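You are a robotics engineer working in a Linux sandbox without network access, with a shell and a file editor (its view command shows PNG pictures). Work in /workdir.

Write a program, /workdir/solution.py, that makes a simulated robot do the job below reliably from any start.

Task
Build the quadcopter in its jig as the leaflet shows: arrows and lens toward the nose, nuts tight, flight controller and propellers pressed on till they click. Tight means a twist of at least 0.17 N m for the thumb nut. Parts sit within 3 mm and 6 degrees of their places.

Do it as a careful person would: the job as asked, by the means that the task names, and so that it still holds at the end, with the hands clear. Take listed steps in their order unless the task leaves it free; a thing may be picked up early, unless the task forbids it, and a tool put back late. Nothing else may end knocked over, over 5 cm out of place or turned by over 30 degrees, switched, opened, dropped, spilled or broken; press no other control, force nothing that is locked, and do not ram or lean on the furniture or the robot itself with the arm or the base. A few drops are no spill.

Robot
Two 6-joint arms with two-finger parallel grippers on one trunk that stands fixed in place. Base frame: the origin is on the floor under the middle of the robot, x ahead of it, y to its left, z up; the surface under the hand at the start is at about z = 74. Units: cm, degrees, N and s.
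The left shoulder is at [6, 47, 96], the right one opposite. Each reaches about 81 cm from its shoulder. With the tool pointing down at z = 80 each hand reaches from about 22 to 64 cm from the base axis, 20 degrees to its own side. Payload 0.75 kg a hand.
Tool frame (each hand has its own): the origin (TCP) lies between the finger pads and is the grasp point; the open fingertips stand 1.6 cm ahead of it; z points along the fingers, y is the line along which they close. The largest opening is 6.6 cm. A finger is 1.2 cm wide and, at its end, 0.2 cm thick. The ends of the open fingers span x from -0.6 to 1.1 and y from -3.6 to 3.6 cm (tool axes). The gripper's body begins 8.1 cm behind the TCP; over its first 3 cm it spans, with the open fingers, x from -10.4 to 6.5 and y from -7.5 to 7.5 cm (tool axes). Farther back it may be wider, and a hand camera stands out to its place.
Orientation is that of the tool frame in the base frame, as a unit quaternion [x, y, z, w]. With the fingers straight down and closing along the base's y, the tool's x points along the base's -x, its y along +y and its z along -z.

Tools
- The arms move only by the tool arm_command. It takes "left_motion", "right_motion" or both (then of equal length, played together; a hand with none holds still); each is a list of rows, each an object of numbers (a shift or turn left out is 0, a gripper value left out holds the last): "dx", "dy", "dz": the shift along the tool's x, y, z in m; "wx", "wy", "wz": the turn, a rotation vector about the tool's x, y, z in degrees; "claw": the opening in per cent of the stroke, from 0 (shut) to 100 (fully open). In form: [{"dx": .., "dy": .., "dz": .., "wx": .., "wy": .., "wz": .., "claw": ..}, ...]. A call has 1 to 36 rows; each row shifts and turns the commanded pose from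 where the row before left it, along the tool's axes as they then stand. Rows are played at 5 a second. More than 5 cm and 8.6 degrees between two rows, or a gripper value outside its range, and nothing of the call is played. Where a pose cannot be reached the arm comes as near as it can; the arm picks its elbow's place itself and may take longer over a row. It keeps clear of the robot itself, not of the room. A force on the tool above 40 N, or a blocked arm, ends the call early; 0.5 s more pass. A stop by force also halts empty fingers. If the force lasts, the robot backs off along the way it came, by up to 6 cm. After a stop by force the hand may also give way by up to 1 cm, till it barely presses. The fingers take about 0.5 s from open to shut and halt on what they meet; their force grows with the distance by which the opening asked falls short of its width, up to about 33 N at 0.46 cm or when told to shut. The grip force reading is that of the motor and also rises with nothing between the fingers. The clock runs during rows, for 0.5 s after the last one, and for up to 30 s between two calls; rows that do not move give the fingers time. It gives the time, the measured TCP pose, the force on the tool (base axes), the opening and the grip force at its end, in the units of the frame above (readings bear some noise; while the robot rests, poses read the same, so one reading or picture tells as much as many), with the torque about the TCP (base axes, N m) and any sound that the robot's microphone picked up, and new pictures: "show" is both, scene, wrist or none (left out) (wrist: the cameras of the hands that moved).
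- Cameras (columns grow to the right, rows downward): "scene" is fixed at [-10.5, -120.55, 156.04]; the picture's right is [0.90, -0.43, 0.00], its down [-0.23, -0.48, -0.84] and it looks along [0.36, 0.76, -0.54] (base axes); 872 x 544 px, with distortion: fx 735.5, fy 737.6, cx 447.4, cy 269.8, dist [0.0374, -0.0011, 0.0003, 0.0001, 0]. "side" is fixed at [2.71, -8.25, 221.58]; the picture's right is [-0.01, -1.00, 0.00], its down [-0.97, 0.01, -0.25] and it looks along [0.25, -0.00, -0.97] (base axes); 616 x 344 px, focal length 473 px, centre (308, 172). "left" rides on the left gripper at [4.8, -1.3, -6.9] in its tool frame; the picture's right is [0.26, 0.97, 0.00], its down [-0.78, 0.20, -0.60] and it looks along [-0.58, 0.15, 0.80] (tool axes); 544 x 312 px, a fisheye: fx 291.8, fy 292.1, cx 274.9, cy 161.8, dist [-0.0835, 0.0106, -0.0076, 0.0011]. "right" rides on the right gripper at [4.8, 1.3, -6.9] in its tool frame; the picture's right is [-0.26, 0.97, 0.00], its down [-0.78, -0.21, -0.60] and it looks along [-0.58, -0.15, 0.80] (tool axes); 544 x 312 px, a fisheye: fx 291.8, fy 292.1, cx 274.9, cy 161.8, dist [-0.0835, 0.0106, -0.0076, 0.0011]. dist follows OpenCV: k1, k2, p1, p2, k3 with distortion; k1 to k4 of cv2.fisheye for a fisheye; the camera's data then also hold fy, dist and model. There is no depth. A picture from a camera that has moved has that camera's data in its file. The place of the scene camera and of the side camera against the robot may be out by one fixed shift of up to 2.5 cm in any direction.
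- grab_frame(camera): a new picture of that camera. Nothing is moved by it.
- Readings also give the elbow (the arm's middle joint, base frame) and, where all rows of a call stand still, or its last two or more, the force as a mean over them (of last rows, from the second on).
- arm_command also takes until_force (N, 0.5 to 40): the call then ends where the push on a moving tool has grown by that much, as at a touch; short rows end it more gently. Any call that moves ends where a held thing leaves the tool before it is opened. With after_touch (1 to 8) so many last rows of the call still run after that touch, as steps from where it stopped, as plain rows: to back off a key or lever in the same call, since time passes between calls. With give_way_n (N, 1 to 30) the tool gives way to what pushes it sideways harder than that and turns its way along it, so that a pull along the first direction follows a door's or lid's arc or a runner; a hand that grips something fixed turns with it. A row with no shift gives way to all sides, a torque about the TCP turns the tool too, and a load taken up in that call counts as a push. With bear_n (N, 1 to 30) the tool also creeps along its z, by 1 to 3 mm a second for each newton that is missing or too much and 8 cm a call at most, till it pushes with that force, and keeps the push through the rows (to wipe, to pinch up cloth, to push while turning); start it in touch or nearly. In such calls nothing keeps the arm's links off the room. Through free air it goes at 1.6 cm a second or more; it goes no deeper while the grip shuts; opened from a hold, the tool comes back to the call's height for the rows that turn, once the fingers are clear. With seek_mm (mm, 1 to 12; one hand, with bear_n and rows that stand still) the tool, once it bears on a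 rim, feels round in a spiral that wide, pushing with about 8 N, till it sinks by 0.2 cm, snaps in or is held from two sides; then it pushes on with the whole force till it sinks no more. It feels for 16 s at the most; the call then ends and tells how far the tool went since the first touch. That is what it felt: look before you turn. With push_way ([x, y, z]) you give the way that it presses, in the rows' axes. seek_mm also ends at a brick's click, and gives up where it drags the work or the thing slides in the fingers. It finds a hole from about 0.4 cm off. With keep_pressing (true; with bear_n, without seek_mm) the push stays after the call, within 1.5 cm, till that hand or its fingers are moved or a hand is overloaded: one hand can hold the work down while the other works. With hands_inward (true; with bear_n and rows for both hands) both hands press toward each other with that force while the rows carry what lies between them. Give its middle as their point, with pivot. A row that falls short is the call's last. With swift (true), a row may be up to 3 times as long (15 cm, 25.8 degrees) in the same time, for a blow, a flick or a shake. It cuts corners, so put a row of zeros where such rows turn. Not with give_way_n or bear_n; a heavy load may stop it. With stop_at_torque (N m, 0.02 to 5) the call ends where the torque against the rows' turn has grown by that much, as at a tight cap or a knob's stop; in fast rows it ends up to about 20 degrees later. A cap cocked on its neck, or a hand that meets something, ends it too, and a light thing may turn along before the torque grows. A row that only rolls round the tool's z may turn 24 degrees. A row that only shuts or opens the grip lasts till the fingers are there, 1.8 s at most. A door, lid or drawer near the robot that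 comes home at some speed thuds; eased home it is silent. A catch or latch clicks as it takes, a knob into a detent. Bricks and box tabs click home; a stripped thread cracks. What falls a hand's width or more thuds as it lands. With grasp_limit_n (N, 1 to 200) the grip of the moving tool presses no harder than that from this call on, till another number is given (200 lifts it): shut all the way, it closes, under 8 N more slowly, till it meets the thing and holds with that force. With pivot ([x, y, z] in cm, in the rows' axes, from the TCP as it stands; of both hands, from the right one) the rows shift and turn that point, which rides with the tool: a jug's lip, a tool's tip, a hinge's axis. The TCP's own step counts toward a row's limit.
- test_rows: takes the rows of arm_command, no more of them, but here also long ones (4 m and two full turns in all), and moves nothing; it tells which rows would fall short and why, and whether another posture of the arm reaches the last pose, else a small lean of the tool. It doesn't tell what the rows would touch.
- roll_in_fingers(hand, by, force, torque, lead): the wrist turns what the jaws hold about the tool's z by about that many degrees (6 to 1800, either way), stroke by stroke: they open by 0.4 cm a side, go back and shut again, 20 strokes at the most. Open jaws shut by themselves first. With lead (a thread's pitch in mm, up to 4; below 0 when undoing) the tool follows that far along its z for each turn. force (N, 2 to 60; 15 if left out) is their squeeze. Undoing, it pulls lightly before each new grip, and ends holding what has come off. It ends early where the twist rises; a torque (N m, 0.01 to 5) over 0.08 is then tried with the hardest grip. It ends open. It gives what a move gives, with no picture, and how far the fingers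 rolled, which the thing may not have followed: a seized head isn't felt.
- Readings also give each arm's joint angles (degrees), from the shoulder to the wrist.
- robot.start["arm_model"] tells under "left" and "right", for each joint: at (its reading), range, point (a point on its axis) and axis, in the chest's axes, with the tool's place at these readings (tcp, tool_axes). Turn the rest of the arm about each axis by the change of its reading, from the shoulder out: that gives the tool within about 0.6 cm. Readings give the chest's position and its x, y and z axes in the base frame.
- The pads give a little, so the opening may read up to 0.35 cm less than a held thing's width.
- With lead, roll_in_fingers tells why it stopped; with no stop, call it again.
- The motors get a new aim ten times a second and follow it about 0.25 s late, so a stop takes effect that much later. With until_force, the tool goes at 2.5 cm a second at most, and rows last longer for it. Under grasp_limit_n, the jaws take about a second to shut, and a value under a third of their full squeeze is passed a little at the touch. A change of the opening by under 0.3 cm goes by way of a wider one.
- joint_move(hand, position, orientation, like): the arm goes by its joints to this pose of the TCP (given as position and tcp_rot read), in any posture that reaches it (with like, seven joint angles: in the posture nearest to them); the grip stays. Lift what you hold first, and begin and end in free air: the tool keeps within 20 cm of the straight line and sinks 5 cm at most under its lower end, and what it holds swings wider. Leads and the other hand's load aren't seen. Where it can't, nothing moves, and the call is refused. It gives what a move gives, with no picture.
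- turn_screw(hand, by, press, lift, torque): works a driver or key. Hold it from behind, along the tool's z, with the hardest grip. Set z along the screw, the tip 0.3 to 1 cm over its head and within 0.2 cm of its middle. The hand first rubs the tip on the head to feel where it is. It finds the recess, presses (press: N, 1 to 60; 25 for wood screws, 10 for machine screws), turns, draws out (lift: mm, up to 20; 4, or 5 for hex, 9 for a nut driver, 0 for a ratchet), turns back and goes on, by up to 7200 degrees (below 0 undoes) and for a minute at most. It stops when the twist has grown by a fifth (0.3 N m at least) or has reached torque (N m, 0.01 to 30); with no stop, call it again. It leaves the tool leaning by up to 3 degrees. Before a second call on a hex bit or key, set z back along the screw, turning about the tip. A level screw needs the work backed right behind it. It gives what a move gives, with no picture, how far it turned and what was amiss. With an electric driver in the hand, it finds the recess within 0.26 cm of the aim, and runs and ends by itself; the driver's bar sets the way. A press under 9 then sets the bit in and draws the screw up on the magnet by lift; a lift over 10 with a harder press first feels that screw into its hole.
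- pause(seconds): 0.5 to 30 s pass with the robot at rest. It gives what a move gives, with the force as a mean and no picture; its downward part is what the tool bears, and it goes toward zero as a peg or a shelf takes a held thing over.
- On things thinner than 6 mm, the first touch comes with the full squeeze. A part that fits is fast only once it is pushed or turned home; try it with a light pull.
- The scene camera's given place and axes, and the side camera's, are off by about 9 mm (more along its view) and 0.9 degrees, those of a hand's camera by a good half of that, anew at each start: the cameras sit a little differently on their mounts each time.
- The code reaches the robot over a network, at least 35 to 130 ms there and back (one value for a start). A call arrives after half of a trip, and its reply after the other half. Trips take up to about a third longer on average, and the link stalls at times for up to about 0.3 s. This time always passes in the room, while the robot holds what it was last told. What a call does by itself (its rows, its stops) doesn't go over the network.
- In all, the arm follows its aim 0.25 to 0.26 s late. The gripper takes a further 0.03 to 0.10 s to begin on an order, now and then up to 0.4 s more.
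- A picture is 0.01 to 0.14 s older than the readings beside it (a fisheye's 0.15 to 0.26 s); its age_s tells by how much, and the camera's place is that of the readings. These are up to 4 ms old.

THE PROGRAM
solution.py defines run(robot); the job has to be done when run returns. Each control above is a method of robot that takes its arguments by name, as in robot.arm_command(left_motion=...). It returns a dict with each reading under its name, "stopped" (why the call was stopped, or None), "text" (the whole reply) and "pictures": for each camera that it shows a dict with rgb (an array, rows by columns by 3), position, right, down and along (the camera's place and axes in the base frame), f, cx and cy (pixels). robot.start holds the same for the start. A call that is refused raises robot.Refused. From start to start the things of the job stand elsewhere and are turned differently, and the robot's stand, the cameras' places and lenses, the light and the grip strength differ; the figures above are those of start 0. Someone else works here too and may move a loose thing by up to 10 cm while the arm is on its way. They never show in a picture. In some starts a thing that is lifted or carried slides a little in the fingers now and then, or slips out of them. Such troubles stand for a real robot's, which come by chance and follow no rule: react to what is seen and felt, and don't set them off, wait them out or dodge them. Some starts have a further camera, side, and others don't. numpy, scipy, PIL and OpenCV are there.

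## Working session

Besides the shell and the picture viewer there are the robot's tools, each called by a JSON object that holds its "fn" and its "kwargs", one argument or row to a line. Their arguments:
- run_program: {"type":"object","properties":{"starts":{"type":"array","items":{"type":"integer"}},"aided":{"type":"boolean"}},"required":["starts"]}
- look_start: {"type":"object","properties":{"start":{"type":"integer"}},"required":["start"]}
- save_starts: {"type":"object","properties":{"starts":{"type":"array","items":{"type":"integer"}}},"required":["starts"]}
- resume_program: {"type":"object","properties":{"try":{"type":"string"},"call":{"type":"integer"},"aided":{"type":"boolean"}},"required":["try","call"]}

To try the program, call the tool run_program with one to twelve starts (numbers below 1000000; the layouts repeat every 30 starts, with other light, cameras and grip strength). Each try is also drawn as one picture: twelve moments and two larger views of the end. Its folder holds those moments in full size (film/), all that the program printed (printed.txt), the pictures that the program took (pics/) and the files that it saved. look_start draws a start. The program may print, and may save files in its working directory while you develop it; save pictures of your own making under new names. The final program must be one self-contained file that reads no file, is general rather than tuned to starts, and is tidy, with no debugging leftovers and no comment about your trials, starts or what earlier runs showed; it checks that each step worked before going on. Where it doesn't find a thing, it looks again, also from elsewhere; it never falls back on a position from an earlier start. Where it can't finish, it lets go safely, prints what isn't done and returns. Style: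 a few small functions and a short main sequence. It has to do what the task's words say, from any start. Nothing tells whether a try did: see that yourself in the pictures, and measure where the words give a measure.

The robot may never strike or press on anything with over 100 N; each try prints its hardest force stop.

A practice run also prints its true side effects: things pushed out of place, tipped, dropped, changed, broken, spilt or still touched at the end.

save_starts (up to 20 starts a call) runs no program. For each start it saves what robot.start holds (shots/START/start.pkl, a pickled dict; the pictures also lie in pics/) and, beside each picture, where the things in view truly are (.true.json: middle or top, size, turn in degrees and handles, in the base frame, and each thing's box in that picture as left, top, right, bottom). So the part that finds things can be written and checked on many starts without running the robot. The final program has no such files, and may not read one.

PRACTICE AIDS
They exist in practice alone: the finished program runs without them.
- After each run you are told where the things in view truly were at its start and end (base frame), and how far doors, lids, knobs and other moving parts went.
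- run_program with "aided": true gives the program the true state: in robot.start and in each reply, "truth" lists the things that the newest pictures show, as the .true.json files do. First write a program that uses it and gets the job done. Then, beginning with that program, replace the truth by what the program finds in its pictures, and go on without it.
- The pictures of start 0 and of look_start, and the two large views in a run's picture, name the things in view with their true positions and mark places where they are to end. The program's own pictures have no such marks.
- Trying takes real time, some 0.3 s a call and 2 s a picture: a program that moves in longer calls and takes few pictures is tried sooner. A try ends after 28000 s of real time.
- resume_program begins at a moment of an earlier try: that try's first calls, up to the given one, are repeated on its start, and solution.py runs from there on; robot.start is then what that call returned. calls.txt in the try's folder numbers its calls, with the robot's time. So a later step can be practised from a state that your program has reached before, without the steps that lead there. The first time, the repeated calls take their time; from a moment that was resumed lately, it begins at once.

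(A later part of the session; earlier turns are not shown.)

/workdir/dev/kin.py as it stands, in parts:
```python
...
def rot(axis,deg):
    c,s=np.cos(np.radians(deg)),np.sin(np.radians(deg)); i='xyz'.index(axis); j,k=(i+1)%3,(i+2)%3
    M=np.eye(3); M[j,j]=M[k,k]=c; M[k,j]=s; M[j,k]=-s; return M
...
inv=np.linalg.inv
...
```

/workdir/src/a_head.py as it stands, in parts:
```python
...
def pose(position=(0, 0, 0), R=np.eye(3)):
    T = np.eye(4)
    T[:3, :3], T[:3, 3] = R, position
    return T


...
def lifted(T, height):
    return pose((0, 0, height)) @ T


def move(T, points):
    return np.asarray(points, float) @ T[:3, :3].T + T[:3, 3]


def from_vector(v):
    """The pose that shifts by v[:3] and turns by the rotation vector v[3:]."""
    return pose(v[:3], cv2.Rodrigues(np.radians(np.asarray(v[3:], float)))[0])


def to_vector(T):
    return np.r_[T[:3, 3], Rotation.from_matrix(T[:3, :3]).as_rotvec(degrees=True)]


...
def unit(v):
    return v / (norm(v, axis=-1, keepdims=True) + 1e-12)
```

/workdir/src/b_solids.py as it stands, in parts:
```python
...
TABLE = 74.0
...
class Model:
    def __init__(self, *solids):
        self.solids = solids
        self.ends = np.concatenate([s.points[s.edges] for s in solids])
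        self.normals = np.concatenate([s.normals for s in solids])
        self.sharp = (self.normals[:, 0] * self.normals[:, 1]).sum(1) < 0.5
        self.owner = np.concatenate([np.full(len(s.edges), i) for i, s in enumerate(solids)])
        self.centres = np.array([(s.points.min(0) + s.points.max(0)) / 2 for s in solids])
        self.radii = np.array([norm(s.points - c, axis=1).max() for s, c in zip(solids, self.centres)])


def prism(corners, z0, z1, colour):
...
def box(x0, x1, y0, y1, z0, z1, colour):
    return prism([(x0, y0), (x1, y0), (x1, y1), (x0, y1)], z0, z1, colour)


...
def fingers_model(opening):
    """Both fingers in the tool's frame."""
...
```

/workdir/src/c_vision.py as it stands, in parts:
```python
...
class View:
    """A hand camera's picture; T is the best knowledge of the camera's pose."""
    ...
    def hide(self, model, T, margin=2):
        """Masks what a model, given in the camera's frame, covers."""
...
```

```bash
cd /workdir; ls runs/005_start0/pics | head -12; cat runs/005_start0/pics/*_right.json | head -30; head -8 runs/005_start0/calls.txt | cut -c1-250; df -h /workdir | tail -1
cat > src/e_arm.py <<'E'


# ---------------------------------------------------------------- the arms

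SHOULDERS = {'left': np.array([6.0, 47, 96]), 'right': np.array([6.0, -47, 96])}
READING_SIGNS = {'left': np.array([-1, 1, 1, -1, 1, -1]), 'right': np.ones(6)}
LIMITS = np.array([[-110, -60, 30, -130, 10, -170], [110, 66, 160, 130, 120, 170]])
ERROR_DOUBT = np.r_[[4.0] * 6, 0, 0.5, 0.5, 0.5, 0.5, 0, [0.4] * 3, [0.5] * 3] + 1e-3
SAG = np.array([0, -1.15, -1.3, -1.0, -1.0, 0])
FRICTION, LOADED_FRICTION = np.array([0.2, 0.3, 0.35, 0.25, 0.3, 0.3]), np.array([0, 0.6, 0.7, 0, 0, 0])
OPEN = 6.6


def chain(side, q):
    """The tool's pose, and a point and the axis of each joint."""
    turret = rot('z', q[0])
    upper = turret @ rot('y', q[1])
    fore = upper @ rot('y', q[2] - 90)
    rolled = fore @ rot('x', q[3])
    hand = rolled @ rot('y', q[4])
    shoulder = SHOULDERS[side]
    elbow = shoulder + upper @ (6, 0, 30)
    wrist = elbow + 30 * fore[:, 0]
    return (pose(wrist + 20 * hand[:, 0], hand @ rot('x', q[5]) @ rot('y', 90)),
            np.array([shoulder, shoulder, elbow, wrist, wrist, wrist]),
            np.array([turret[:, 2], turret[:, 1], turret[:, 1], fore[:, 0], rolled[:, 1], hand[:, 0]]))


def forward(side, q):
    return chain(side, q)[0]


def backward(side, T):
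    """The joint angles for a pose of the tool, or None beyond reach."""
    x, y, z = wrist = T[:3, 3] - 20 * T[:3, 2] - SHOULDERS[side]
    reach, upper, crank = norm(wrist), np.hypot(6, 30), np.degrees(np.arctan2(6, 30))
    if not 5 < reach < upper + 30:
        return None
    turn = np.degrees(np.arctan2(y, x))
    lean = np.degrees(np.arctan2(np.hypot(x, y), z) - np.arccos((upper ** 2 + reach ** 2 - 900) / (2 * upper * reach))) - crank
    bend = np.degrees(np.arccos((reach ** 2 - upper ** 2 - 900) / (60 * upper))) + crank
    M = (rot('z', turn) @ rot('y', lean + bend - 90)).T @ T[:3, :3] @ rot('y', -90)
    return np.r_[turn, lean, bend, np.degrees([np.arctan2(M[1, 0], -M[2, 0]), np.arccos(np.clip(M[0, 0], -1, 1)),
                                               np.arctan2(M[0, 1], M[0, 2])])]


def jacobian(side, q, point):
    """How a point of the tool shifts and turns with each degree of each joint, in base axes."""
    _, origins, axes = chain(side, q)
    return np.r_[np.radians(np.cross(axes, point - origins).T), axes.T]


def levers(side, q):
    """The lever that the hand's weight has on each joint; about 1 for the outstretched arm."""
    return -jacobian(side, q, move(forward(side, q), (0, 0, -10)))[2]


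def true_joints(side, raw, errors):
    return raw + errors[:6] + errors[6:12] * levers(side, raw)


class Hand:
    """One arm. raw is what its motors read, aim what they were told and q where the joints truly are."""

    def __init__(self, robot, side):
        self.robot, self.side = robot, side
        self.errors, self.sightings, self.heading, self.gain = np.zeros(18), [], np.zeros(6), 1.0
        self.read(robot.start)
        self.aim = self.raw
        self.mount = inv(forward(side, self.raw)) @ View(robot.start['pictures'][side]).T

    def read(self, reply):
        side = self.side
        raw = np.delete(reply[f'{side}_joint angles'], 2) * READING_SIGNS[side]
        told, T = pose(reply[f'{side}_position'], Rotation.from_quat(reply[f'{side}_tcp_rot']).as_matrix()), forward(side, raw)
        miss = np.r_[told[:3, 3] - T[:3, 3], to_vector(told @ inv(T))[3:]]
        weight = np.array([8, 8, 8, 1, 1, 1])
        J = jacobian(side, raw, T[:3, 3]) * weight[:, None]
        self.raw = raw + np.linalg.solve(J.T @ J + np.eye(6), J.T @ (miss * weight))
        self.opening, self.reply = reply[f'{side}_width'], reply
        return reply

    @property
    def q(self):
        return true_joints(self.side, self.raw, self.errors)

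    @property
    def T(self):
        return forward(self.side, self.q)

    @property
    def camera(self):
        """The camera's pose in the tool's frame."""
        return self.mount @ from_vector(self.errors[12:])

    def to_raw(self, q):
        return q - self.errors[:6] - self.errors[6:12] * levers(self.side, q - self.errors[:6])

    def reach(self, T):
        q = backward(self.side, T)
        if q is not None and ((q - self.errors[:6] > LIMITS[0]) & (q - self.errors[:6] < LIMITS[1])).all():
            return q

    def lead(self, q, heading):
        """How far the aim must lie ahead of joints that move this way, against weight and friction."""
        lever = levers(self.side, q)
        return SAG * lever + heading * (FRICTION + LOADED_FRICTION * abs(lever))

    def play(self, aims, opening=None, rest=0, **options):
        """Leads the motors through some aims, in rows as long as the robot allows."""
        poses, start = [forward(self.side, self.aim)], self.aim
        for aim in aims:
            length = to_vector(inv(poses[-1]) @ forward(self.side, aim))
            count = int(max(norm(length[:3]) / 4.5, norm(length[3:]) / 8, abs(aim - start).max() / 8)) + 1
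            while True:
                part = [forward(self.side, q) for q in np.linspace(start, aim, count + 1)]
                steps = np.array([to_vector(inv(a) @ b) for a, b in itertools.pairwise(part)])
                if norm(steps[:, :3], axis=1).max() < 4.9 and norm(steps[:, 3:], axis=1).max() < 8.5:
                    break
                count += 1
            poses, start = poses + part[1:], aim
        poses += poses[-1:] * max(rest, len(poses) == 1)
        steps = [to_vector(inv(a) @ b) / (100, 100, 100, 1, 1, 1) for a, b in itertools.pairwise(poses)]
        rows = [dict(zip(('dx', 'dy', 'dz', 'wx', 'wy', 'wz'), step.round(7).tolist())) for step in steps]
        if opening is not None:
            rows[0]['claw'] = float(np.clip(100 * opening / OPEN, 0, 100))
        self.aim = start
        for first in range(0, len(rows), 36):
            self.read(self.robot.arm_command(**{f'{self.side}_motion': rows[first:first + 36]}, **options))
            if self.reply['stopped']:
                self.aim = self.raw + self.lead(self.q, 0)
                break
        return self.reply

    def follow(self, path, **options):
        """Moves the true joints along a path."""
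        aims, last = [], self.q
        for q in path:
            self.heading = np.where(abs(q - last) > 0.02, np.sign(q - last), self.heading)
            aims.append(self.to_raw(q) + self.lead(q, self.heading))
            last = q
        return self.play(aims, **options)

    def anchor(self):
        """Tells the aim anew as a pose in the base frame, since rows only ever add to it."""
        T = forward(self.side, self.aim)
        self.read(self.robot.joint_move(hand=self.side, position=T[:3, 3].tolist(),
                                        orientation=Rotation.from_matrix(T[:3, :3]).as_quat().tolist(),
                                        like=np.insert(self.aim * READING_SIGNS[self.side], 2, 0).tolist()))

    def look(self):
        self.play([], rest=1, show='wrist')
        view = View(self.reply['pictures'][self.side], self.gain)
        view.T, view.raw, self.gain = self.T @ self.camera, self.raw, view.gain
        view.hide(fingers_model(round(self.opening, 1)), inv(self.camera), 3 if self.errors.any() else 14)
        return view
E
cat > src/f_space.py <<'E'


# ---------------------------------------------------------------- keeping clear

def surface(model, spacing):
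    """Points spread over a model's faces."""
    points = []
    for solid in model.solids:
        for corners in solid.points[solid.faces]:
            n = int(norm(corners - np.roll(corners, 1, 0), axis=1).max() / spacing * 2) + 1
            points.append(np.array([(i, j, n - i - j) for i in range(n + 1) for j in range(n + 1 - i)]) @ corners / n)
    points = np.concatenate(points)
    return points[np.unique(np.rint(points / spacing), axis=0, return_index=True)[1]]


BODY = surface(Model(box(-10.4, 6.5, -7.5, 7.5, -11.1, -8.1, 'black'), box(-4, 4, -4, 4, -24, -11, 'black')), 1.2)
FINGERS = surface(fingers_model(0.02), 0.35)


def gripper_points(opening):
    return np.r_[FINGERS + np.sign(FINGERS[:, 1:2]) * (0, opening / 2, 0), BODY]


def clearance(points, bodies, enough=3.0, floor=TABLE):
    """The least distance of some points from the table and from some bodies."""
    least = min(enough, points[:, 2].min() - floor)
    for model, T in bodies:
        local = move(inv(T), points)
        local = local[((local > model.low - least) & (local < model.high + least)).all(1)] if least > 0 else local[:0]
        for solid, centre, radius in zip(model.solids, model.centres, model.radii) if len(local) else ():
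            near = local[norm(local - centre, axis=1) < radius + least]
            if len(near):
                least = min(least, (near @ solid.planes[:, :3].T + solid.planes[:, 3]).max(1).min())
    return least


def raised(hand, q, height):
    """The posture with the tool higher up and drawn in as far as that needs."""
    T = lifted(forward(hand.side, q), height)
    inward = unit((SHOULDERS[hand.side] - T[:3, 3]) * (1, 1, 0))
    postures = (backward(hand.side, pose(inward * way) @ T) for way in (0, height / 3, height))
    return next((p for p in postures if p is not None and p[2] > min(q[2], 30) - 1 and p[4] > 5), q - (0, height, 0, 0, 0, 0))


def route(hand, goal, bodies, points):
    """Postures that lead to the goal with as much room as its two ends leave."""
    def room(q):
        return clearance(move(forward(hand.side, q), points), bodies)

    def worst(path):
        steps = [np.linspace(a, b, int(abs(b - a).max() / 2.5) + 3)[1:-1] for a, b in itertools.pairwise(path)]
        return min(room(q) - min(3.0, *(near + 0.2 * norm(q - end) for end, near in ends)) for q in np.concatenate(steps))

    ends, tried = [(q, room(q)) for q in (hand.q, goal)], []
    for up, down in ((0, 0), (4, 0), (0, 4), (4, 4), (8, 8), (14, 14), (22, 22)):
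        path = [hand.q] + [raised(hand, q, height) for q, height in ((hand.q, up), (goal, down)) if height] + [goal]
        tried.append((worst(path), path[1:]))
        if tried[-1][0] > -0.3:
            break
    return max(tried, key=lambda item: item[0])[1]


def viewpoints(hand, point, distances, leans=(0, 20, 40), swings=(0,), rolls=range(-180, 180, 30)):
    """Postures in which the camera sees a point past the fingers, with their distance and lean."""
    sight = inv(pose(hand.camera[:3, 3], rot('y', -22)))
    bearing = np.degrees(np.arctan2(*(np.asarray(point) - SHOULDERS[hand.side])[1::-1]))
    for distance, lean, swing, roll in itertools.product(distances, leans, swings, rolls):
        R = rot('z', bearing + swing) @ rot('y', 180 - lean) @ rot('z', roll)
        q = hand.reach(pose(point - distance * R[:, 2], R) @ sight)
        if q is not None:
            yield q, distance, lean
E
python3 - <<'E'
import re
s=open('/workdir/src/b_solids.py').read()
s=s.replace("""        self.radii = np.array([norm(s.points - c, axis=1).max() for s, c in zip(solids, self.centres)])
""","""        self.radii = np.array([norm(s.points - c, axis=1).max() for s, c in zip(solids, self.centres)])
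        self.low, self.high = self.ends.min((0, 1)), self.ends.max((0, 1))
""")
open('/workdir/src/b_solids.py','w').write(s)
E
```

```text
000_left.json
000_left.png
000_right.json
000_right.png
000_scene.json
000_scene.png
000_side.json
000_side.png
004_right.json
004_right.png
006_right.json
006_right.png
{"position": [37.63, -34.89, 105.89], "right": [0.2552, 0.9669, -0.0106], "down": [0.7879, -0.2016, 0.5818], "along": [0.5605, -0.1568, -0.8132], "f": 291.8, "cx": 274.9, "cy": 161.8, "fy": 292.1, "dist": [-0.0835, 0.0106, -0.0076, 0.0011], "model": "fisheye", "age_s": 0.172}{"position": [45.24, -14.96, 101.79], "right": [-0.9993, 0.0363, -0.0004], "down": [0.0291, 0.8078, 0.5888], "along": [0.0217, 0.5884, -0.8083], "f": 291.8, "cx": 274.9, "cy": 161.8, "fy": 292.1, "dist": [-0.0835, 0.0106, -0.0076, 0.0011], "model": "fisheye", "age_s": 0.166}{"position": [41.08, -12.37, 101.8], "right": [-0.4791, 0.8778, -0.0087], "down": [0.7043, 0.3902, 0.593], "along": [0.5239, 0.2779, -0.8052], "f": 291.8, "cx": 274.9, "cy": 161.8, "fy": 292.1, "dist": [-0.0835, 0.0106, -0.0076, 0.0011], "model": "fisheye", "age_s": 0.185}{"position": [41.17, -7.43, 101.86], "right": [0.5188, 0.8549, -0.0096], "down": [0.6861, -0.4096, 0.6012], "along": [0.5099, -0.3185, -0.7991], "f": 291.8, "cx": 274.9, "cy": 161.8, "fy": 292.1, "dist": [-0.0835, 0.0106, -0.0076, 0.0011], "model": "fisheye", "age_s": 0.161}{"position": [45.51, -5.03, 101.66], "right": [0.9998, -0.0175, 0.0007], "down": [-0.0144, -0.796, 0.6052], "along": [-0.01, -0.605, -0.7962], "f": 291.8, "cx": 274.9, "cy": 161.8, "fy": 292.1, "dist": [-0.0835, 0.0106, -0.0076, 0.0011], "model": "fisheye", "age_s": 0.17}{"position": [48.04, -5.77, 93.21], "right": [0.8546, -0.519, 0.0103], "down": [-0.4219, -0.6828, 0.5965], "along": [-0.3026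, -0.5142, -0.8025], "f": 291.8, "cx": 274.9, "cy": 161.8, "fy": 292.1, "dist": [-0.0835, 0.0106, -0.0076, 0.0011], "model": "fisheye", "age_s": 0.175}{"position": [43.06, -5.66, 92.96], "right": [0.88, 0.4749, 0.0013], "down": [0.378, -0.7021, 0.6035], "along": [0.2875, -0.5306, -0.7974], "f": 291.8, "cx": 274.9, "cy": 161.8, "fy": 292.1, "dist": [-0.0835, 0.0106, -0.0076, 0.0011], "model": "fisheye", "age_s": 0.184}{"position": [40.45, -9.86, 92.9], "right": [0.0312, 0.9994, -0.0099], "down": [0.8011, -0.0191, 0.5983], "along": [0.5977, -0.0266, -0.8013], "f": 291.8, "cx": 274.9, "cy": 161.8, "fy": 292.1, "dist": [-0.0835, 0.0106, -0.0076, 0.0011], "model": "fisheye", "age_s": 0.169}{"position": [42.74, -14.26, 93.05], "right": [-0.8502, 0.5264, -0.0035], "down": [0.4252, 0.6907, 0.5849], "along": [0.3104, 0.4958, -0.8111], "f": 291.8, "cx": 274.9, "cy": 161.8, "fy": 292.1, "dist": [-0.0835, 0.0106, -0.0076, 0.0011], "model": "fisheye", "age_s": 0.178}{"position": [47.75, -14.38, 92.91], "right": [-0.8814, -0.4725, 0.0031], "down": [-0.3802, 0.7131, 0.589], "along": [-0.2805, 0.5179, -0.8082], "f": 291.8, "cx": 274.9, "cy": 161.8, "fy": 292.1, "dist": [-0.0835, 0.0106, -0.0076, 0.0011], "model": "fisheye", "age_s": 0.154}{"position": [50.32, -10.18, 92.86], "right": [-0.0277, -0.9995, 0.0111], "down": [-0.8008, 0.0289, 0.5983], "along": [-0.5983, 0.0076, -0.8012], "f": 291.8, "cx": 274.9, "cy": 161.8, "fy": 292.1, "dist": [-0.0835, 0.0106, -0.0076, 0.0011], "model": "fisheye", "age_s": 0.163}{"position": [43.44, -16.76, 88.94], "right": [-0.9549, 0.0589, -0.2911], "down": [-0.1971, 0.6077, 0.7694], "along": [0.2221, 0.792, -0.5687], "f": 291.8, "cx": 274.9, "cy": 161.8, "fy": 292.1, "dist": [-0.0835, 0.0106, -0.0076, 0.0011], "model": "fisheye", "age_s": 0.177}{"position":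 [39.24, -14.23, 88.5], "right": [-0.5052, 0.858, 0.0922], "down": [0.4722, 0.1855, 0.8618], "along": [0.7224, 0.4789, -0.4989], "f": 291.8, "cx": 274.9, "cy": 161.8, "fy": 292.1, "dist": [-0.0835, 0.0106, -0.0076, 0.0011], "model": "fisheye", "age_s": 0.186}{"position": [39.11, -9.45, 89.9], "right": [0.4596, 0.7989, 0.3879], "down": [0.4923, -0.5928, 0.6374], "along": [0.7392, -0.102, -0.6657], "f": 291.8, "cx": 274.9, "cy": 161.8, "fy": 292.1, "dist": [-0.0835, 0.0106, -0.0076, 0.0011], "model": "fisheye", "age_s": 0.185}{"position": [36.44, -11.43, 90.92], "right": [0.1796, 0.9837, -0.0118], "down": [0.7903, -0.1371, 0.5972], "along": [0.5858, -0.1166, -0.802], "f": 291.8, "cx": 274.9, "cy": 161.8, "fy": 292.1, "dist": [-0.0835, 0.0106, -0.0076, 0.0011], "model": "fisheye", "age_s": 0.156}{"position": [39.64, -16.85, 90.96], "right": [-0.9388, 0.3444, -0.0044], "down": [0.275, 0.7572, 0.5925], "along": [0.2074, 0.555, -0.8056], "f": 291.8, "cx": 274.9, "cy": 161.8, "fy": 292.1, "dist": [-0.0835, 0.0106, -0.0076, 0.0011], "model": "fisheye", "age_s": 0.168}{"position": [37.0, -26.94, 85.59], "right": [-0.5505, -0.8156, -0.1784], "down": [-0.7473, 0.3861, 0.5407], "along": [-0.3721, 0.431, -0.8221], "f": 291.8, "cx": 274.9, "cy": 161.8, "fy": 292.1, "dist": [-0.0835, 0.0106, -0.0076, 0.0011], "model": "fisheye", "age_s": 0.183}{"position": [29.97, -28.48, 84.25], "right": [-0.8301, 0.5549, -0.0556], "down": [0.3511, 0.5974, 0.721], "along": [0.4332, 0.5789, -0.6907], "f": 291.8, "cx": 274.9, "cy": 161.8, "fy": 292.1, "dist": [-0.0835, 0.0106, -0.0076, 0.0011], "model": "fisheye", "age_s": 0.164}{"position": [28.55, -21.62, 84.78], "right": [0.5426, 0.8232, 0.1669], "down": [0.5813, -0.5115, 0.6328], "along": [0.6064, -0.2464, -0.7561], "f": 291.8, "cx": 274.9, "cy": 161.8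, "fy": 292.1, "dist": [-0.0835, 0.0106, -0.0076, 0.0011], "model": "fisheye", "age_s": 0.178}{"position": [35.34, -20.31, 85.91], "right": [0.8298, -0.5552, 0.0556], "down": [-0.5167, -0.727, 0.4521], "along": [-0.2106, -0.404, -0.8902], "f": 291.8, "cx": 274.9, "cy": 161.8, "fy": 292.1, "dist": [-0.0835, 0.0106, -0.0076, 0.0011], "model": "fisheye", "age_s": 0.158}{"position": [31.07, -40.27, 85.93], "right": [-0.7371, -0.6507, -0.1826], "down": [-0.6266, 0.5568, 0.5452], "along": [-0.2531, 0.5162, -0.8182], "f": 291.8, "cx": 274.9, "cy": 161.8, "fy": 292.1, "dist": [-0.0835, 0.0106, -0.0076, 0.0011], "model": "fisheye", "age_s": 0.185}{"position": [24.18, -39.81, 84.71], "right": [-0.6667, 0.7436, -0.051], "down": [0.4838, 0.4837, 0.7294], "along": [0.567, 0.4615, -0.6822], "f": 291.8, "cx": 274.9, "cy": 161.8, "fy": 292.1, "dist": [-0.0835, 0.0106, -0.0076, 0.0011], "model": "fisheye", "age_s": 0.166}{"position": [24.45, -32.88, 85.25], "right": [0.7264, 0.6646, 0.1749], "down": [0.4373, -0.6433, 0.6285], "along": [0.5302, -0.3801, -0.7579], "f": 291.8, "cx": 274.9, "cy": 161.8, "fy": 292.1, "dist": [-0.0835, 0.0106, -0.0076, 0.0011], "model": "fisheye", "age_s": 0.18}{"position": [31.41, -33.27, 86.41], "right": [0.6665, -0.7435, 0.0536], "down": [-0.6831, -0.5804, 0.4433], "along": [-0.2986, -0.3321, -0.8947], "f": 291.8, "cx": 274.9, "cy": 161.8, "fy": 292.1, "dist": [-0.0835, 0.0106, -0.0076, 0.0011], "model": "fisheye", "age_s": 0.16}{"position": [32.59, -50.9, 86.38], "right": [-0.9367, -0.297, -0.1853], "down": [-0.3493, 0.7596, 0.5487], "along": [-0.0221, 0.5786, -0.8152], "f": 291.8, "cx": 274.9, "cy": 161.8, "fy": 292.1, "dist": [-0.0835, 0.0106, -0.0076, 0.0011], "model": "fisheye", "age_s": 0.164}{"position": [26.35, -47.66, 85.21], "right": [-0.2956, 0.9541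, -0.0462], "down": [0.6425, 0.2345, 0.7295], "along": [0.707, 0.1859, -0.6824], "f": 291.8, "cx": 274.9, "cy": 161.8, "fy": 292.1, "dist": [-0.0835, 0.0106, -0.0076, 0.0011], "model": "fisheye", "age_s": 0.178}{"position": [29.45, -41.49, 85.82], "right": [0.9366, 0.3036, 0.1747], "down": [0.1337, -0.7709, 0.6228], "along": [0.3237, -0.56, -0.7626], "f": 291.8, "cx": 274.9, "cy": 161.8, "fy": 292.1, "dist": [-0.0835, 0.0106, -0.0076, 0.0011], "model": "fisheye", "age_s": 0.182}{"position": [35.61, -44.7, 86.95], "right": [0.2973, -0.9538, 0.0434], "down": [-0.8618, -0.2485, 0.4421], "along": [-0.4109, -0.1688, -0.8959], "f": 291.8, "cx": 274.9, "cy": 161.8, "fy": 292.1, "dist": [-0.0835, 0.0106, -0.0076, 0.0011], "model": "fisheye", "age_s": 0.163}{"position": [46.87, -64.86, 85.41], "right": [-0.9831, 0.043, -0.1781], "down": [-0.0644, 0.8291, 0.5553], "along": [0.1715, 0.5574, -0.8123], "f": 291.8, "cx": 274.9, "cy": 161.8, "fy": 292.1, "dist": [-0.0835, 0.0106, -0.0076, 0.0011], "model": "fisheye", "age_s": 0.179}{"position": [42.22, -59.73, 84.14], "right": [0.0393, 0.9984, -0.0399], "down": [0.6849, 0.0021, 0.7287], "along": [0.7276, -0.056, -0.6838], "f": 291.8, "cx": 274.9, "cy": 161.8, "fy": 292.1, "dist": [-0.0835, 0.0106, -0.0076, 0.0011], "model": "fisheye", "age_s": 0.159}{"position": [47.13, -54.95, 84.76], "right": [0.9851, -0.0268, 0.1699], "down": [-0.128, -0.7744, 0.6196], "along": [0.1149, -0.6322, -0.7663], "f": 291.8, "cx": 274.9, "cy": 161.8, "fy": 292.1, "dist": [-0.0835, 0.0106, -0.0076, 0.0011], "model": "fisheye", "age_s": 0.173}{"position": [51.88, -60.05, 85.79], "right": [-0.0372, -0.9985, 0.0386], "down": [-0.8921, 0.0506, 0.449], "along": [-0.4503, -0.0177, -0.8927], "f": 291.8, "cx": 274.9, "cy": 161.8, "fy": 292.1, "dist": [-0.0835, 0.0106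, -0.0076, 0.0011], "model": "fisheye", "age_s": 0.164}{"position": [55.38, -50.58, 86.09], "right": [-0.9395, -0.2904, -0.1815], "down": [-0.3418, 0.7628, 0.549], "along": [-0.0209, 0.5778, -0.8158], "f": 291.8, "cx": 274.9, "cy": 161.8, "fy": 292.1, "dist": [-0.0835, 0.0106, -0.0076, 0.0011], "model": "fisheye", "age_s": 0.157}{"position": [49.05, -47.37, 84.75], "right": [-0.2937, 0.9547, -0.0475], "down": [0.6511, 0.2362, 0.7214], "along": [0.6999, 0.1809, -0.6909], "f": 291.8, "cx": 274.9, "cy": 161.8, "fy": 292.1, "dist": [-0.0835, 0.0106, -0.0076, 0.0011], "model": "fisheye", "age_s": 0.17}{"position": [52.29, -41.18, 85.28], "right": [0.9399, 0.2967, 0.1692], "down": [0.1307, -0.77, 0.6245], "along": [0.3156, -0.5648, -0.7625], "f": 291.8, "cx": 274.9, "cy": 161.8, "fy": 292.1, "dist": [-0.0835, 0.0106, -0.0076, 0.0011], "model": "fisheye", "age_s": 0.171}{"position": [58.31, -44.33, 86.32], "right": [0.3042, -0.9516, 0.0427], "down": [-0.8542, -0.2528, 0.4543], "along": [-0.4215, -0.1747, -0.8898], "f": 291.8, "cx": 274.9, "cy": 161.8, "fy": 292.1, "dist": [-0.0835, 0.0106, -0.0076, 0.0011], "model": "fisheye", "age_s": 0.185}{"position": [46.92, -44.8, 81.99], "right": [0.172, 0.9749, 0.1412], "down": [0.3146, -0.1902, 0.9299], "along": [0.9335, -0.1155, -0.3394], "f": 291.8, "cx": 274.9, "cy": 161.8, "fy": 292.1, "dist": [-0.0835, 0.0106, -0.0076, 0.0011], "model": "fisheye", "age_s": 0.18}{"position": [64.88, -51.36, 86.52], "right": [-0.9451, -0.2796, -0.1695], "down": [-0.3261, 0.768, 0.5513], "along": [-0.024, 0.5763, -0.8169], "f": 291.8, "cx": 274.9, "cy": 161.8, "fy": 292.1, "dist": [-0.0835, 0.0106, -0.0076, 0.0011], "model": "fisheye", "age_s": 0.178}{"position": [58.64, -48.05, 85.07], "right": [-0.2823, 0.9584, -0.0427], "down": [0.6592, 0.2261, 0.717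], "along": [0.6969, 0.1742, -0.6957], "f": 291.8, "cx": 274.9, "cy": 161.8, "fy": 292.1, "dist": [-0.0835, 0.0106, -0.0076, 0.0011], "model": "fisheye", "age_s": 0.179}{"position": [61.99, -41.94, 85.65], "right": [0.944, 0.2871, 0.1629], "down": [0.1265, -0.7705, 0.6249], "along": [0.3049, -0.5692, -0.7636], "f": 291.8, "cx": 274.9, "cy": 161.8, "fy": 292.1, "dist": [-0.0835, 0.0106, -0.0076, 0.0011], "model": "fisheye", "age_s": 0.159}{"position": [68.07, -45.31, 86.65], "right": [0.2801, -0.9589, 0.0454], "down": [-0.8584, -0.2289, 0.4591], "along": [-0.4299, -0.1676, -0.8871], "f": 291.8, "cx": 274.9, "cy": 161.8, "fy": 292.1, "dist": [-0.0835, 0.0106, -0.0076, 0.0011], "model": "fisheye", "age_s": 0.173}{"position": [56.65, -45.46, 82.09], "right": [0.1895, 0.971, 0.1453], "down": [0.3186, -0.2009, 0.9264], "along": [0.9288, -0.1292, -0.3474], "f": 291.8, "cx": 274.9, "cy": 161.8, "fy": 292.1, "dist": [-0.0835, 0.0106, -0.0076, 0.0011], "model": "fisheye", "age_s": 0.171}{"position": [35.24, -56.68, 86.44], "right": [-0.9747, -0.1251, -0.1854], "down": [-0.2084, 0.8096, 0.5488], "along": [0.0815, 0.5736, -0.8151], "f": 291.8, "cx": 274.9, "cy": 161.8, "fy": 292.1, "dist": [-0.0835, 0.0106, -0.0076, 0.0011], "model": "fisheye", "age_s": 0.153}{"position": [29.69, -52.42, 85.08], "right": [-0.1352, 0.9898, -0.0454], "down": [0.6703, 0.1251, 0.7314], "along": [0.7296, 0.0686, -0.6804], "f": 291.8, "cx": 274.9, "cy": 161.8, "fy": 292.1, "dist": [-0.0835, 0.0106, -0.0076, 0.0011], "model": "fisheye", "age_s": 0.154}{"position": [33.73, -46.85, 85.72], "right": [0.9753, 0.1375, 0.1732], "down": [-0.0004, -0.7819, 0.6234], "along": [0.2211, -0.6081, -0.7625], "f": 291.8, "cx": 274.9, "cy": 161.8, "fy": 292.1, "dist": [-0.0835, 0.0106, -0.0076, 0.0011], "model": "fisheye",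 "age_s": 0.167}{"position": [39.21, -51.04, 86.81], "right": [0.1297, -0.9905, 0.0441], "down": [-0.8883, -0.0963, 0.4491], "along": [-0.4407, -0.0974, -0.8923], "f": 291.8, "cx": 274.9, "cy": 161.8, "fy": 292.1, "dist": [-0.0835, 0.0106, -0.0076, 0.0011], "model": "fisheye", "age_s": 0.168}{"position": [29.74, -40.28, 101.48], "right": [-0.0155, 0.9999, -0.0088], "down": [0.8075, 0.0177, 0.5897], "along": [0.5897, 0.0021, -0.8076], "f": 291.8, "cx": 274.9, "cy": 161.8, "fy": 292.1, "dist": [-0.0835, 0.0106, -0.0076, 0.0011], "model": "fisheye", "age_s": 0.171}{"position": [29.78, -40.29, 101.6], "right": [-0.0162, 0.9998, -0.0093], "down": [0.8066, 0.0185, 0.5908], "along": [0.5909, 0.0021, -0.8068], "f": 291.8, "cx": 274.9, "cy": 161.8, "fy": 292.1, "dist": [-0.0835, 0.0106, -0.0076, 0.0011], "model": "fisheye", "age_s": 0.175}{"position": [29.8, -40.29, 101.64], "right": [-0.0163, 0.9998, -0.0099], "down": [0.8056, 0.0189, 0.5922], "along": [0.5923, 0.0017, -0.8057], "f": 291.8, "cx": 274.9, "cy": 161.8, "fy": 292.1, "dist": [-0.0835, 0.0106, -0.0076, 0.0011], "model": "fisheye", "age_s": 0.155}{"position": [29.86, -40.26, 101.63], "right": [-0.015, 0.9999, -0.0099], "down": [0.804, 0.018, 0.5943], "along": [0.5944, 0.0009, -0.8042], "f": 291.8, "cx": 274.9, "cy": 161.8, "fy": 292.1, "dist": [-0.0835, 0.0106, -0.0076, 0.0011], "model": "fisheye", "age_s": 0.158}{"position": [29.85, -40.23, 101.68], "right": [-0.0146, 0.9999, -0.009], "down": [0.8048, 0.0171, 0.5933], "along": [0.5934, 0.0014, -0.805], "f": 291.8, "cx": 274.9, "cy": 161.8, "fy": 292.1, "dist": [-0.0835, 0.0106, -0.0076, 0.0011], "model": "fisheye", "age_s": 0.172}{"position": [29.85, -40.24, 101.71], "right": [-0.0152, 0.9999, -0.0091], "down": [0.8039, 0.0176, 0.5945], "along": [0.5945, 0.0017, -0.804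], "f": 291.8, "cx": 274.9, "cy": 161.8, "fy": 292.1, "dist": [-0.0835, 0.0106, -0.0076, 0.0011], "model": "fisheye", "age_s": 0.166}{"position": [39.07, -14.66, 94.11], "right": [-0.4868, 0.8735, 0.0055], "down": [0.6581, 0.3627, 0.6599], "along": [0.5744, 0.3249, -0.7513], "f": 291.8, "cx": 274.9, "cy": 161.8, "fy": 292.1, "dist": [-0.0835, 0.0106, -0.0076, 0.0011], "model": "fisheye", "age_s": 0.162}{"position": [39.16, -14.54, 94.04], "right": [-0.4895, 0.8719, 0.0082], "down": [0.6585, 0.3634, 0.659], "along": [0.5716, 0.328, -0.752], "f": 291.8, "cx": 274.9, "cy": 161.8, "fy": 292.1, "dist": [-0.0835, 0.0106, -0.0076, 0.0011], "model": "fisheye", "age_s": 0.159}{"position": [39.12, -14.63, 92.97], "right": [-0.4871, 0.8734, -0.0029], "down": [0.6703, 0.376, 0.6398], "along": [0.5598, 0.3097, -0.7685], "f": 291.8, "cx": 274.9, "cy": 161.8, "fy": 292.1, "dist": [-0.0835, 0.0106, -0.0076, 0.0011], "model": "fisheye", "age_s": 0.166}{"position": [39.21, -14.55, 94.31], "right": [-0.4912, 0.871, 0.0063], "down": [0.6533, 0.3636, 0.6641], "along": [0.5761, 0.3303, -0.7477], "f": 291.8, "cx": 274.9, "cy": 161.8, "fy": 292.1, "dist": [-0.0835, 0.0106, -0.0076, 0.0011], "model": "fisheye", "age_s": 0.174}{"position": [38.99, -14.75, 93.79], "right": [-0.4915, 0.8708, 0.0022], "down": [0.6603, 0.3711, 0.6529], "along": [0.5678, 0.3224, -0.7575], "f": 291.8, "cx": 274.9, "cy": 161.8, "fy": 292.1, "dist": [-0.0835, 0.0106, -0.0076, 0.0011], "model": "fisheye", "age_s": 0.171}{"position": [39.23, -14.56, 94.08], "right": [-0.4915, 0.8708, 0.0051], "down": [0.6539, 0.3653, 0.6625], "along": [0.5751, 0.329, -0.749], "f": 291.8, "cx": 274.9, "cy": 161.8, "fy": 292.1, "dist": [-0.0835, 0.0106, -0.0076, 0.0011], "model": "fisheye", "age_s": 0.178}{"position": [39.13, -14.64, 93.96],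 "right": [-0.491, 0.8711, 0.0039], "down": [0.658, 0.3679, 0.657], "along": [0.5709, 0.3252, -0.7539], "f": 291.8, "cx": 274.9, "cy": 161.8, "fy": 292.1, "dist": [-0.0835, 0.0106, -0.0076, 0.0011], "model": "fisheye", "age_s": 0.175}{"position": [39.19, -14.76, 93.97], "right": [-0.494, 0.8694, -0.0037], "down": [0.6545, 0.3746, 0.6568], "along": [0.5724, 0.322, -0.7541], "f": 291.8, "cx": 274.9, "cy": 161.8, "fy": 292.1, "dist": [-0.0835, 0.0106, -0.0076, 0.0011], "model": "fisheye", "age_s": 0.183}{"position": [39.14, -14.67, 94.01], "right": [-0.4903, 0.8715, 0.0027], "down": [0.6585, 0.3685, 0.6562], "along": [0.5708, 0.3236, -0.7546], "f": 291.8, "cx": 274.9, "cy": 161.8, "fy": 292.1, "dist": [-0.0835, 0.0106, -0.0076, 0.0011], "model": "fisheye", "age_s": 0.157}{"position": [39.13, -14.66, 94.07], "right": [-0.4904, 0.8715, 0.0026], "down": [0.6603, 0.3697, 0.6537], "along": [0.5687, 0.3223, -0.7567], "f": 291.8, "cx": 274.9, "cy": 161.8, "fy": 292.1, "dist": [-0.0835, 0.0106, -0.0076, 0.0011], "model": "fisheye", "age_s": 0.174}{"position": [39.12, -14.62, 94.07], "right": [-0.4859, 0.874, 0.0039], "down": [0.6625, 0.3653, 0.654], "along": [0.5702, 0.3204, -0.7565], "f": 291.8, "cx": 274.9, "cy": 161.8, "fy": 292.1, "dist": [-0.0835, 0.0106, -0.0076, 0.0011], "model": "fisheye", "age_s": 0.181}{"position": [39.19, -14.67, 94.05], "right": [-0.4945, 0.8692, 0.0018], "down": [0.6563, 0.372, 0.6564], "along": [0.5699, 0.3257, -0.7544], "f": 291.8, "cx": 274.9, "cy": 161.8, "fy": 292.1, "dist": [-0.0835, 0.0106, -0.0076, 0.0011], "model": "fisheye", "age_s": 0.169}1 4.0 s arm_command
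2 8.9 s arm_command
3 9.0 s grab_frame
4 13.0 s arm_command
5 13.0 s grab_frame
6 17.0 s arm_command
7 17.1 s grab_frame
8 21.0 s arm_command
/dev/vda        252G  1.6G   80G   2% /
```

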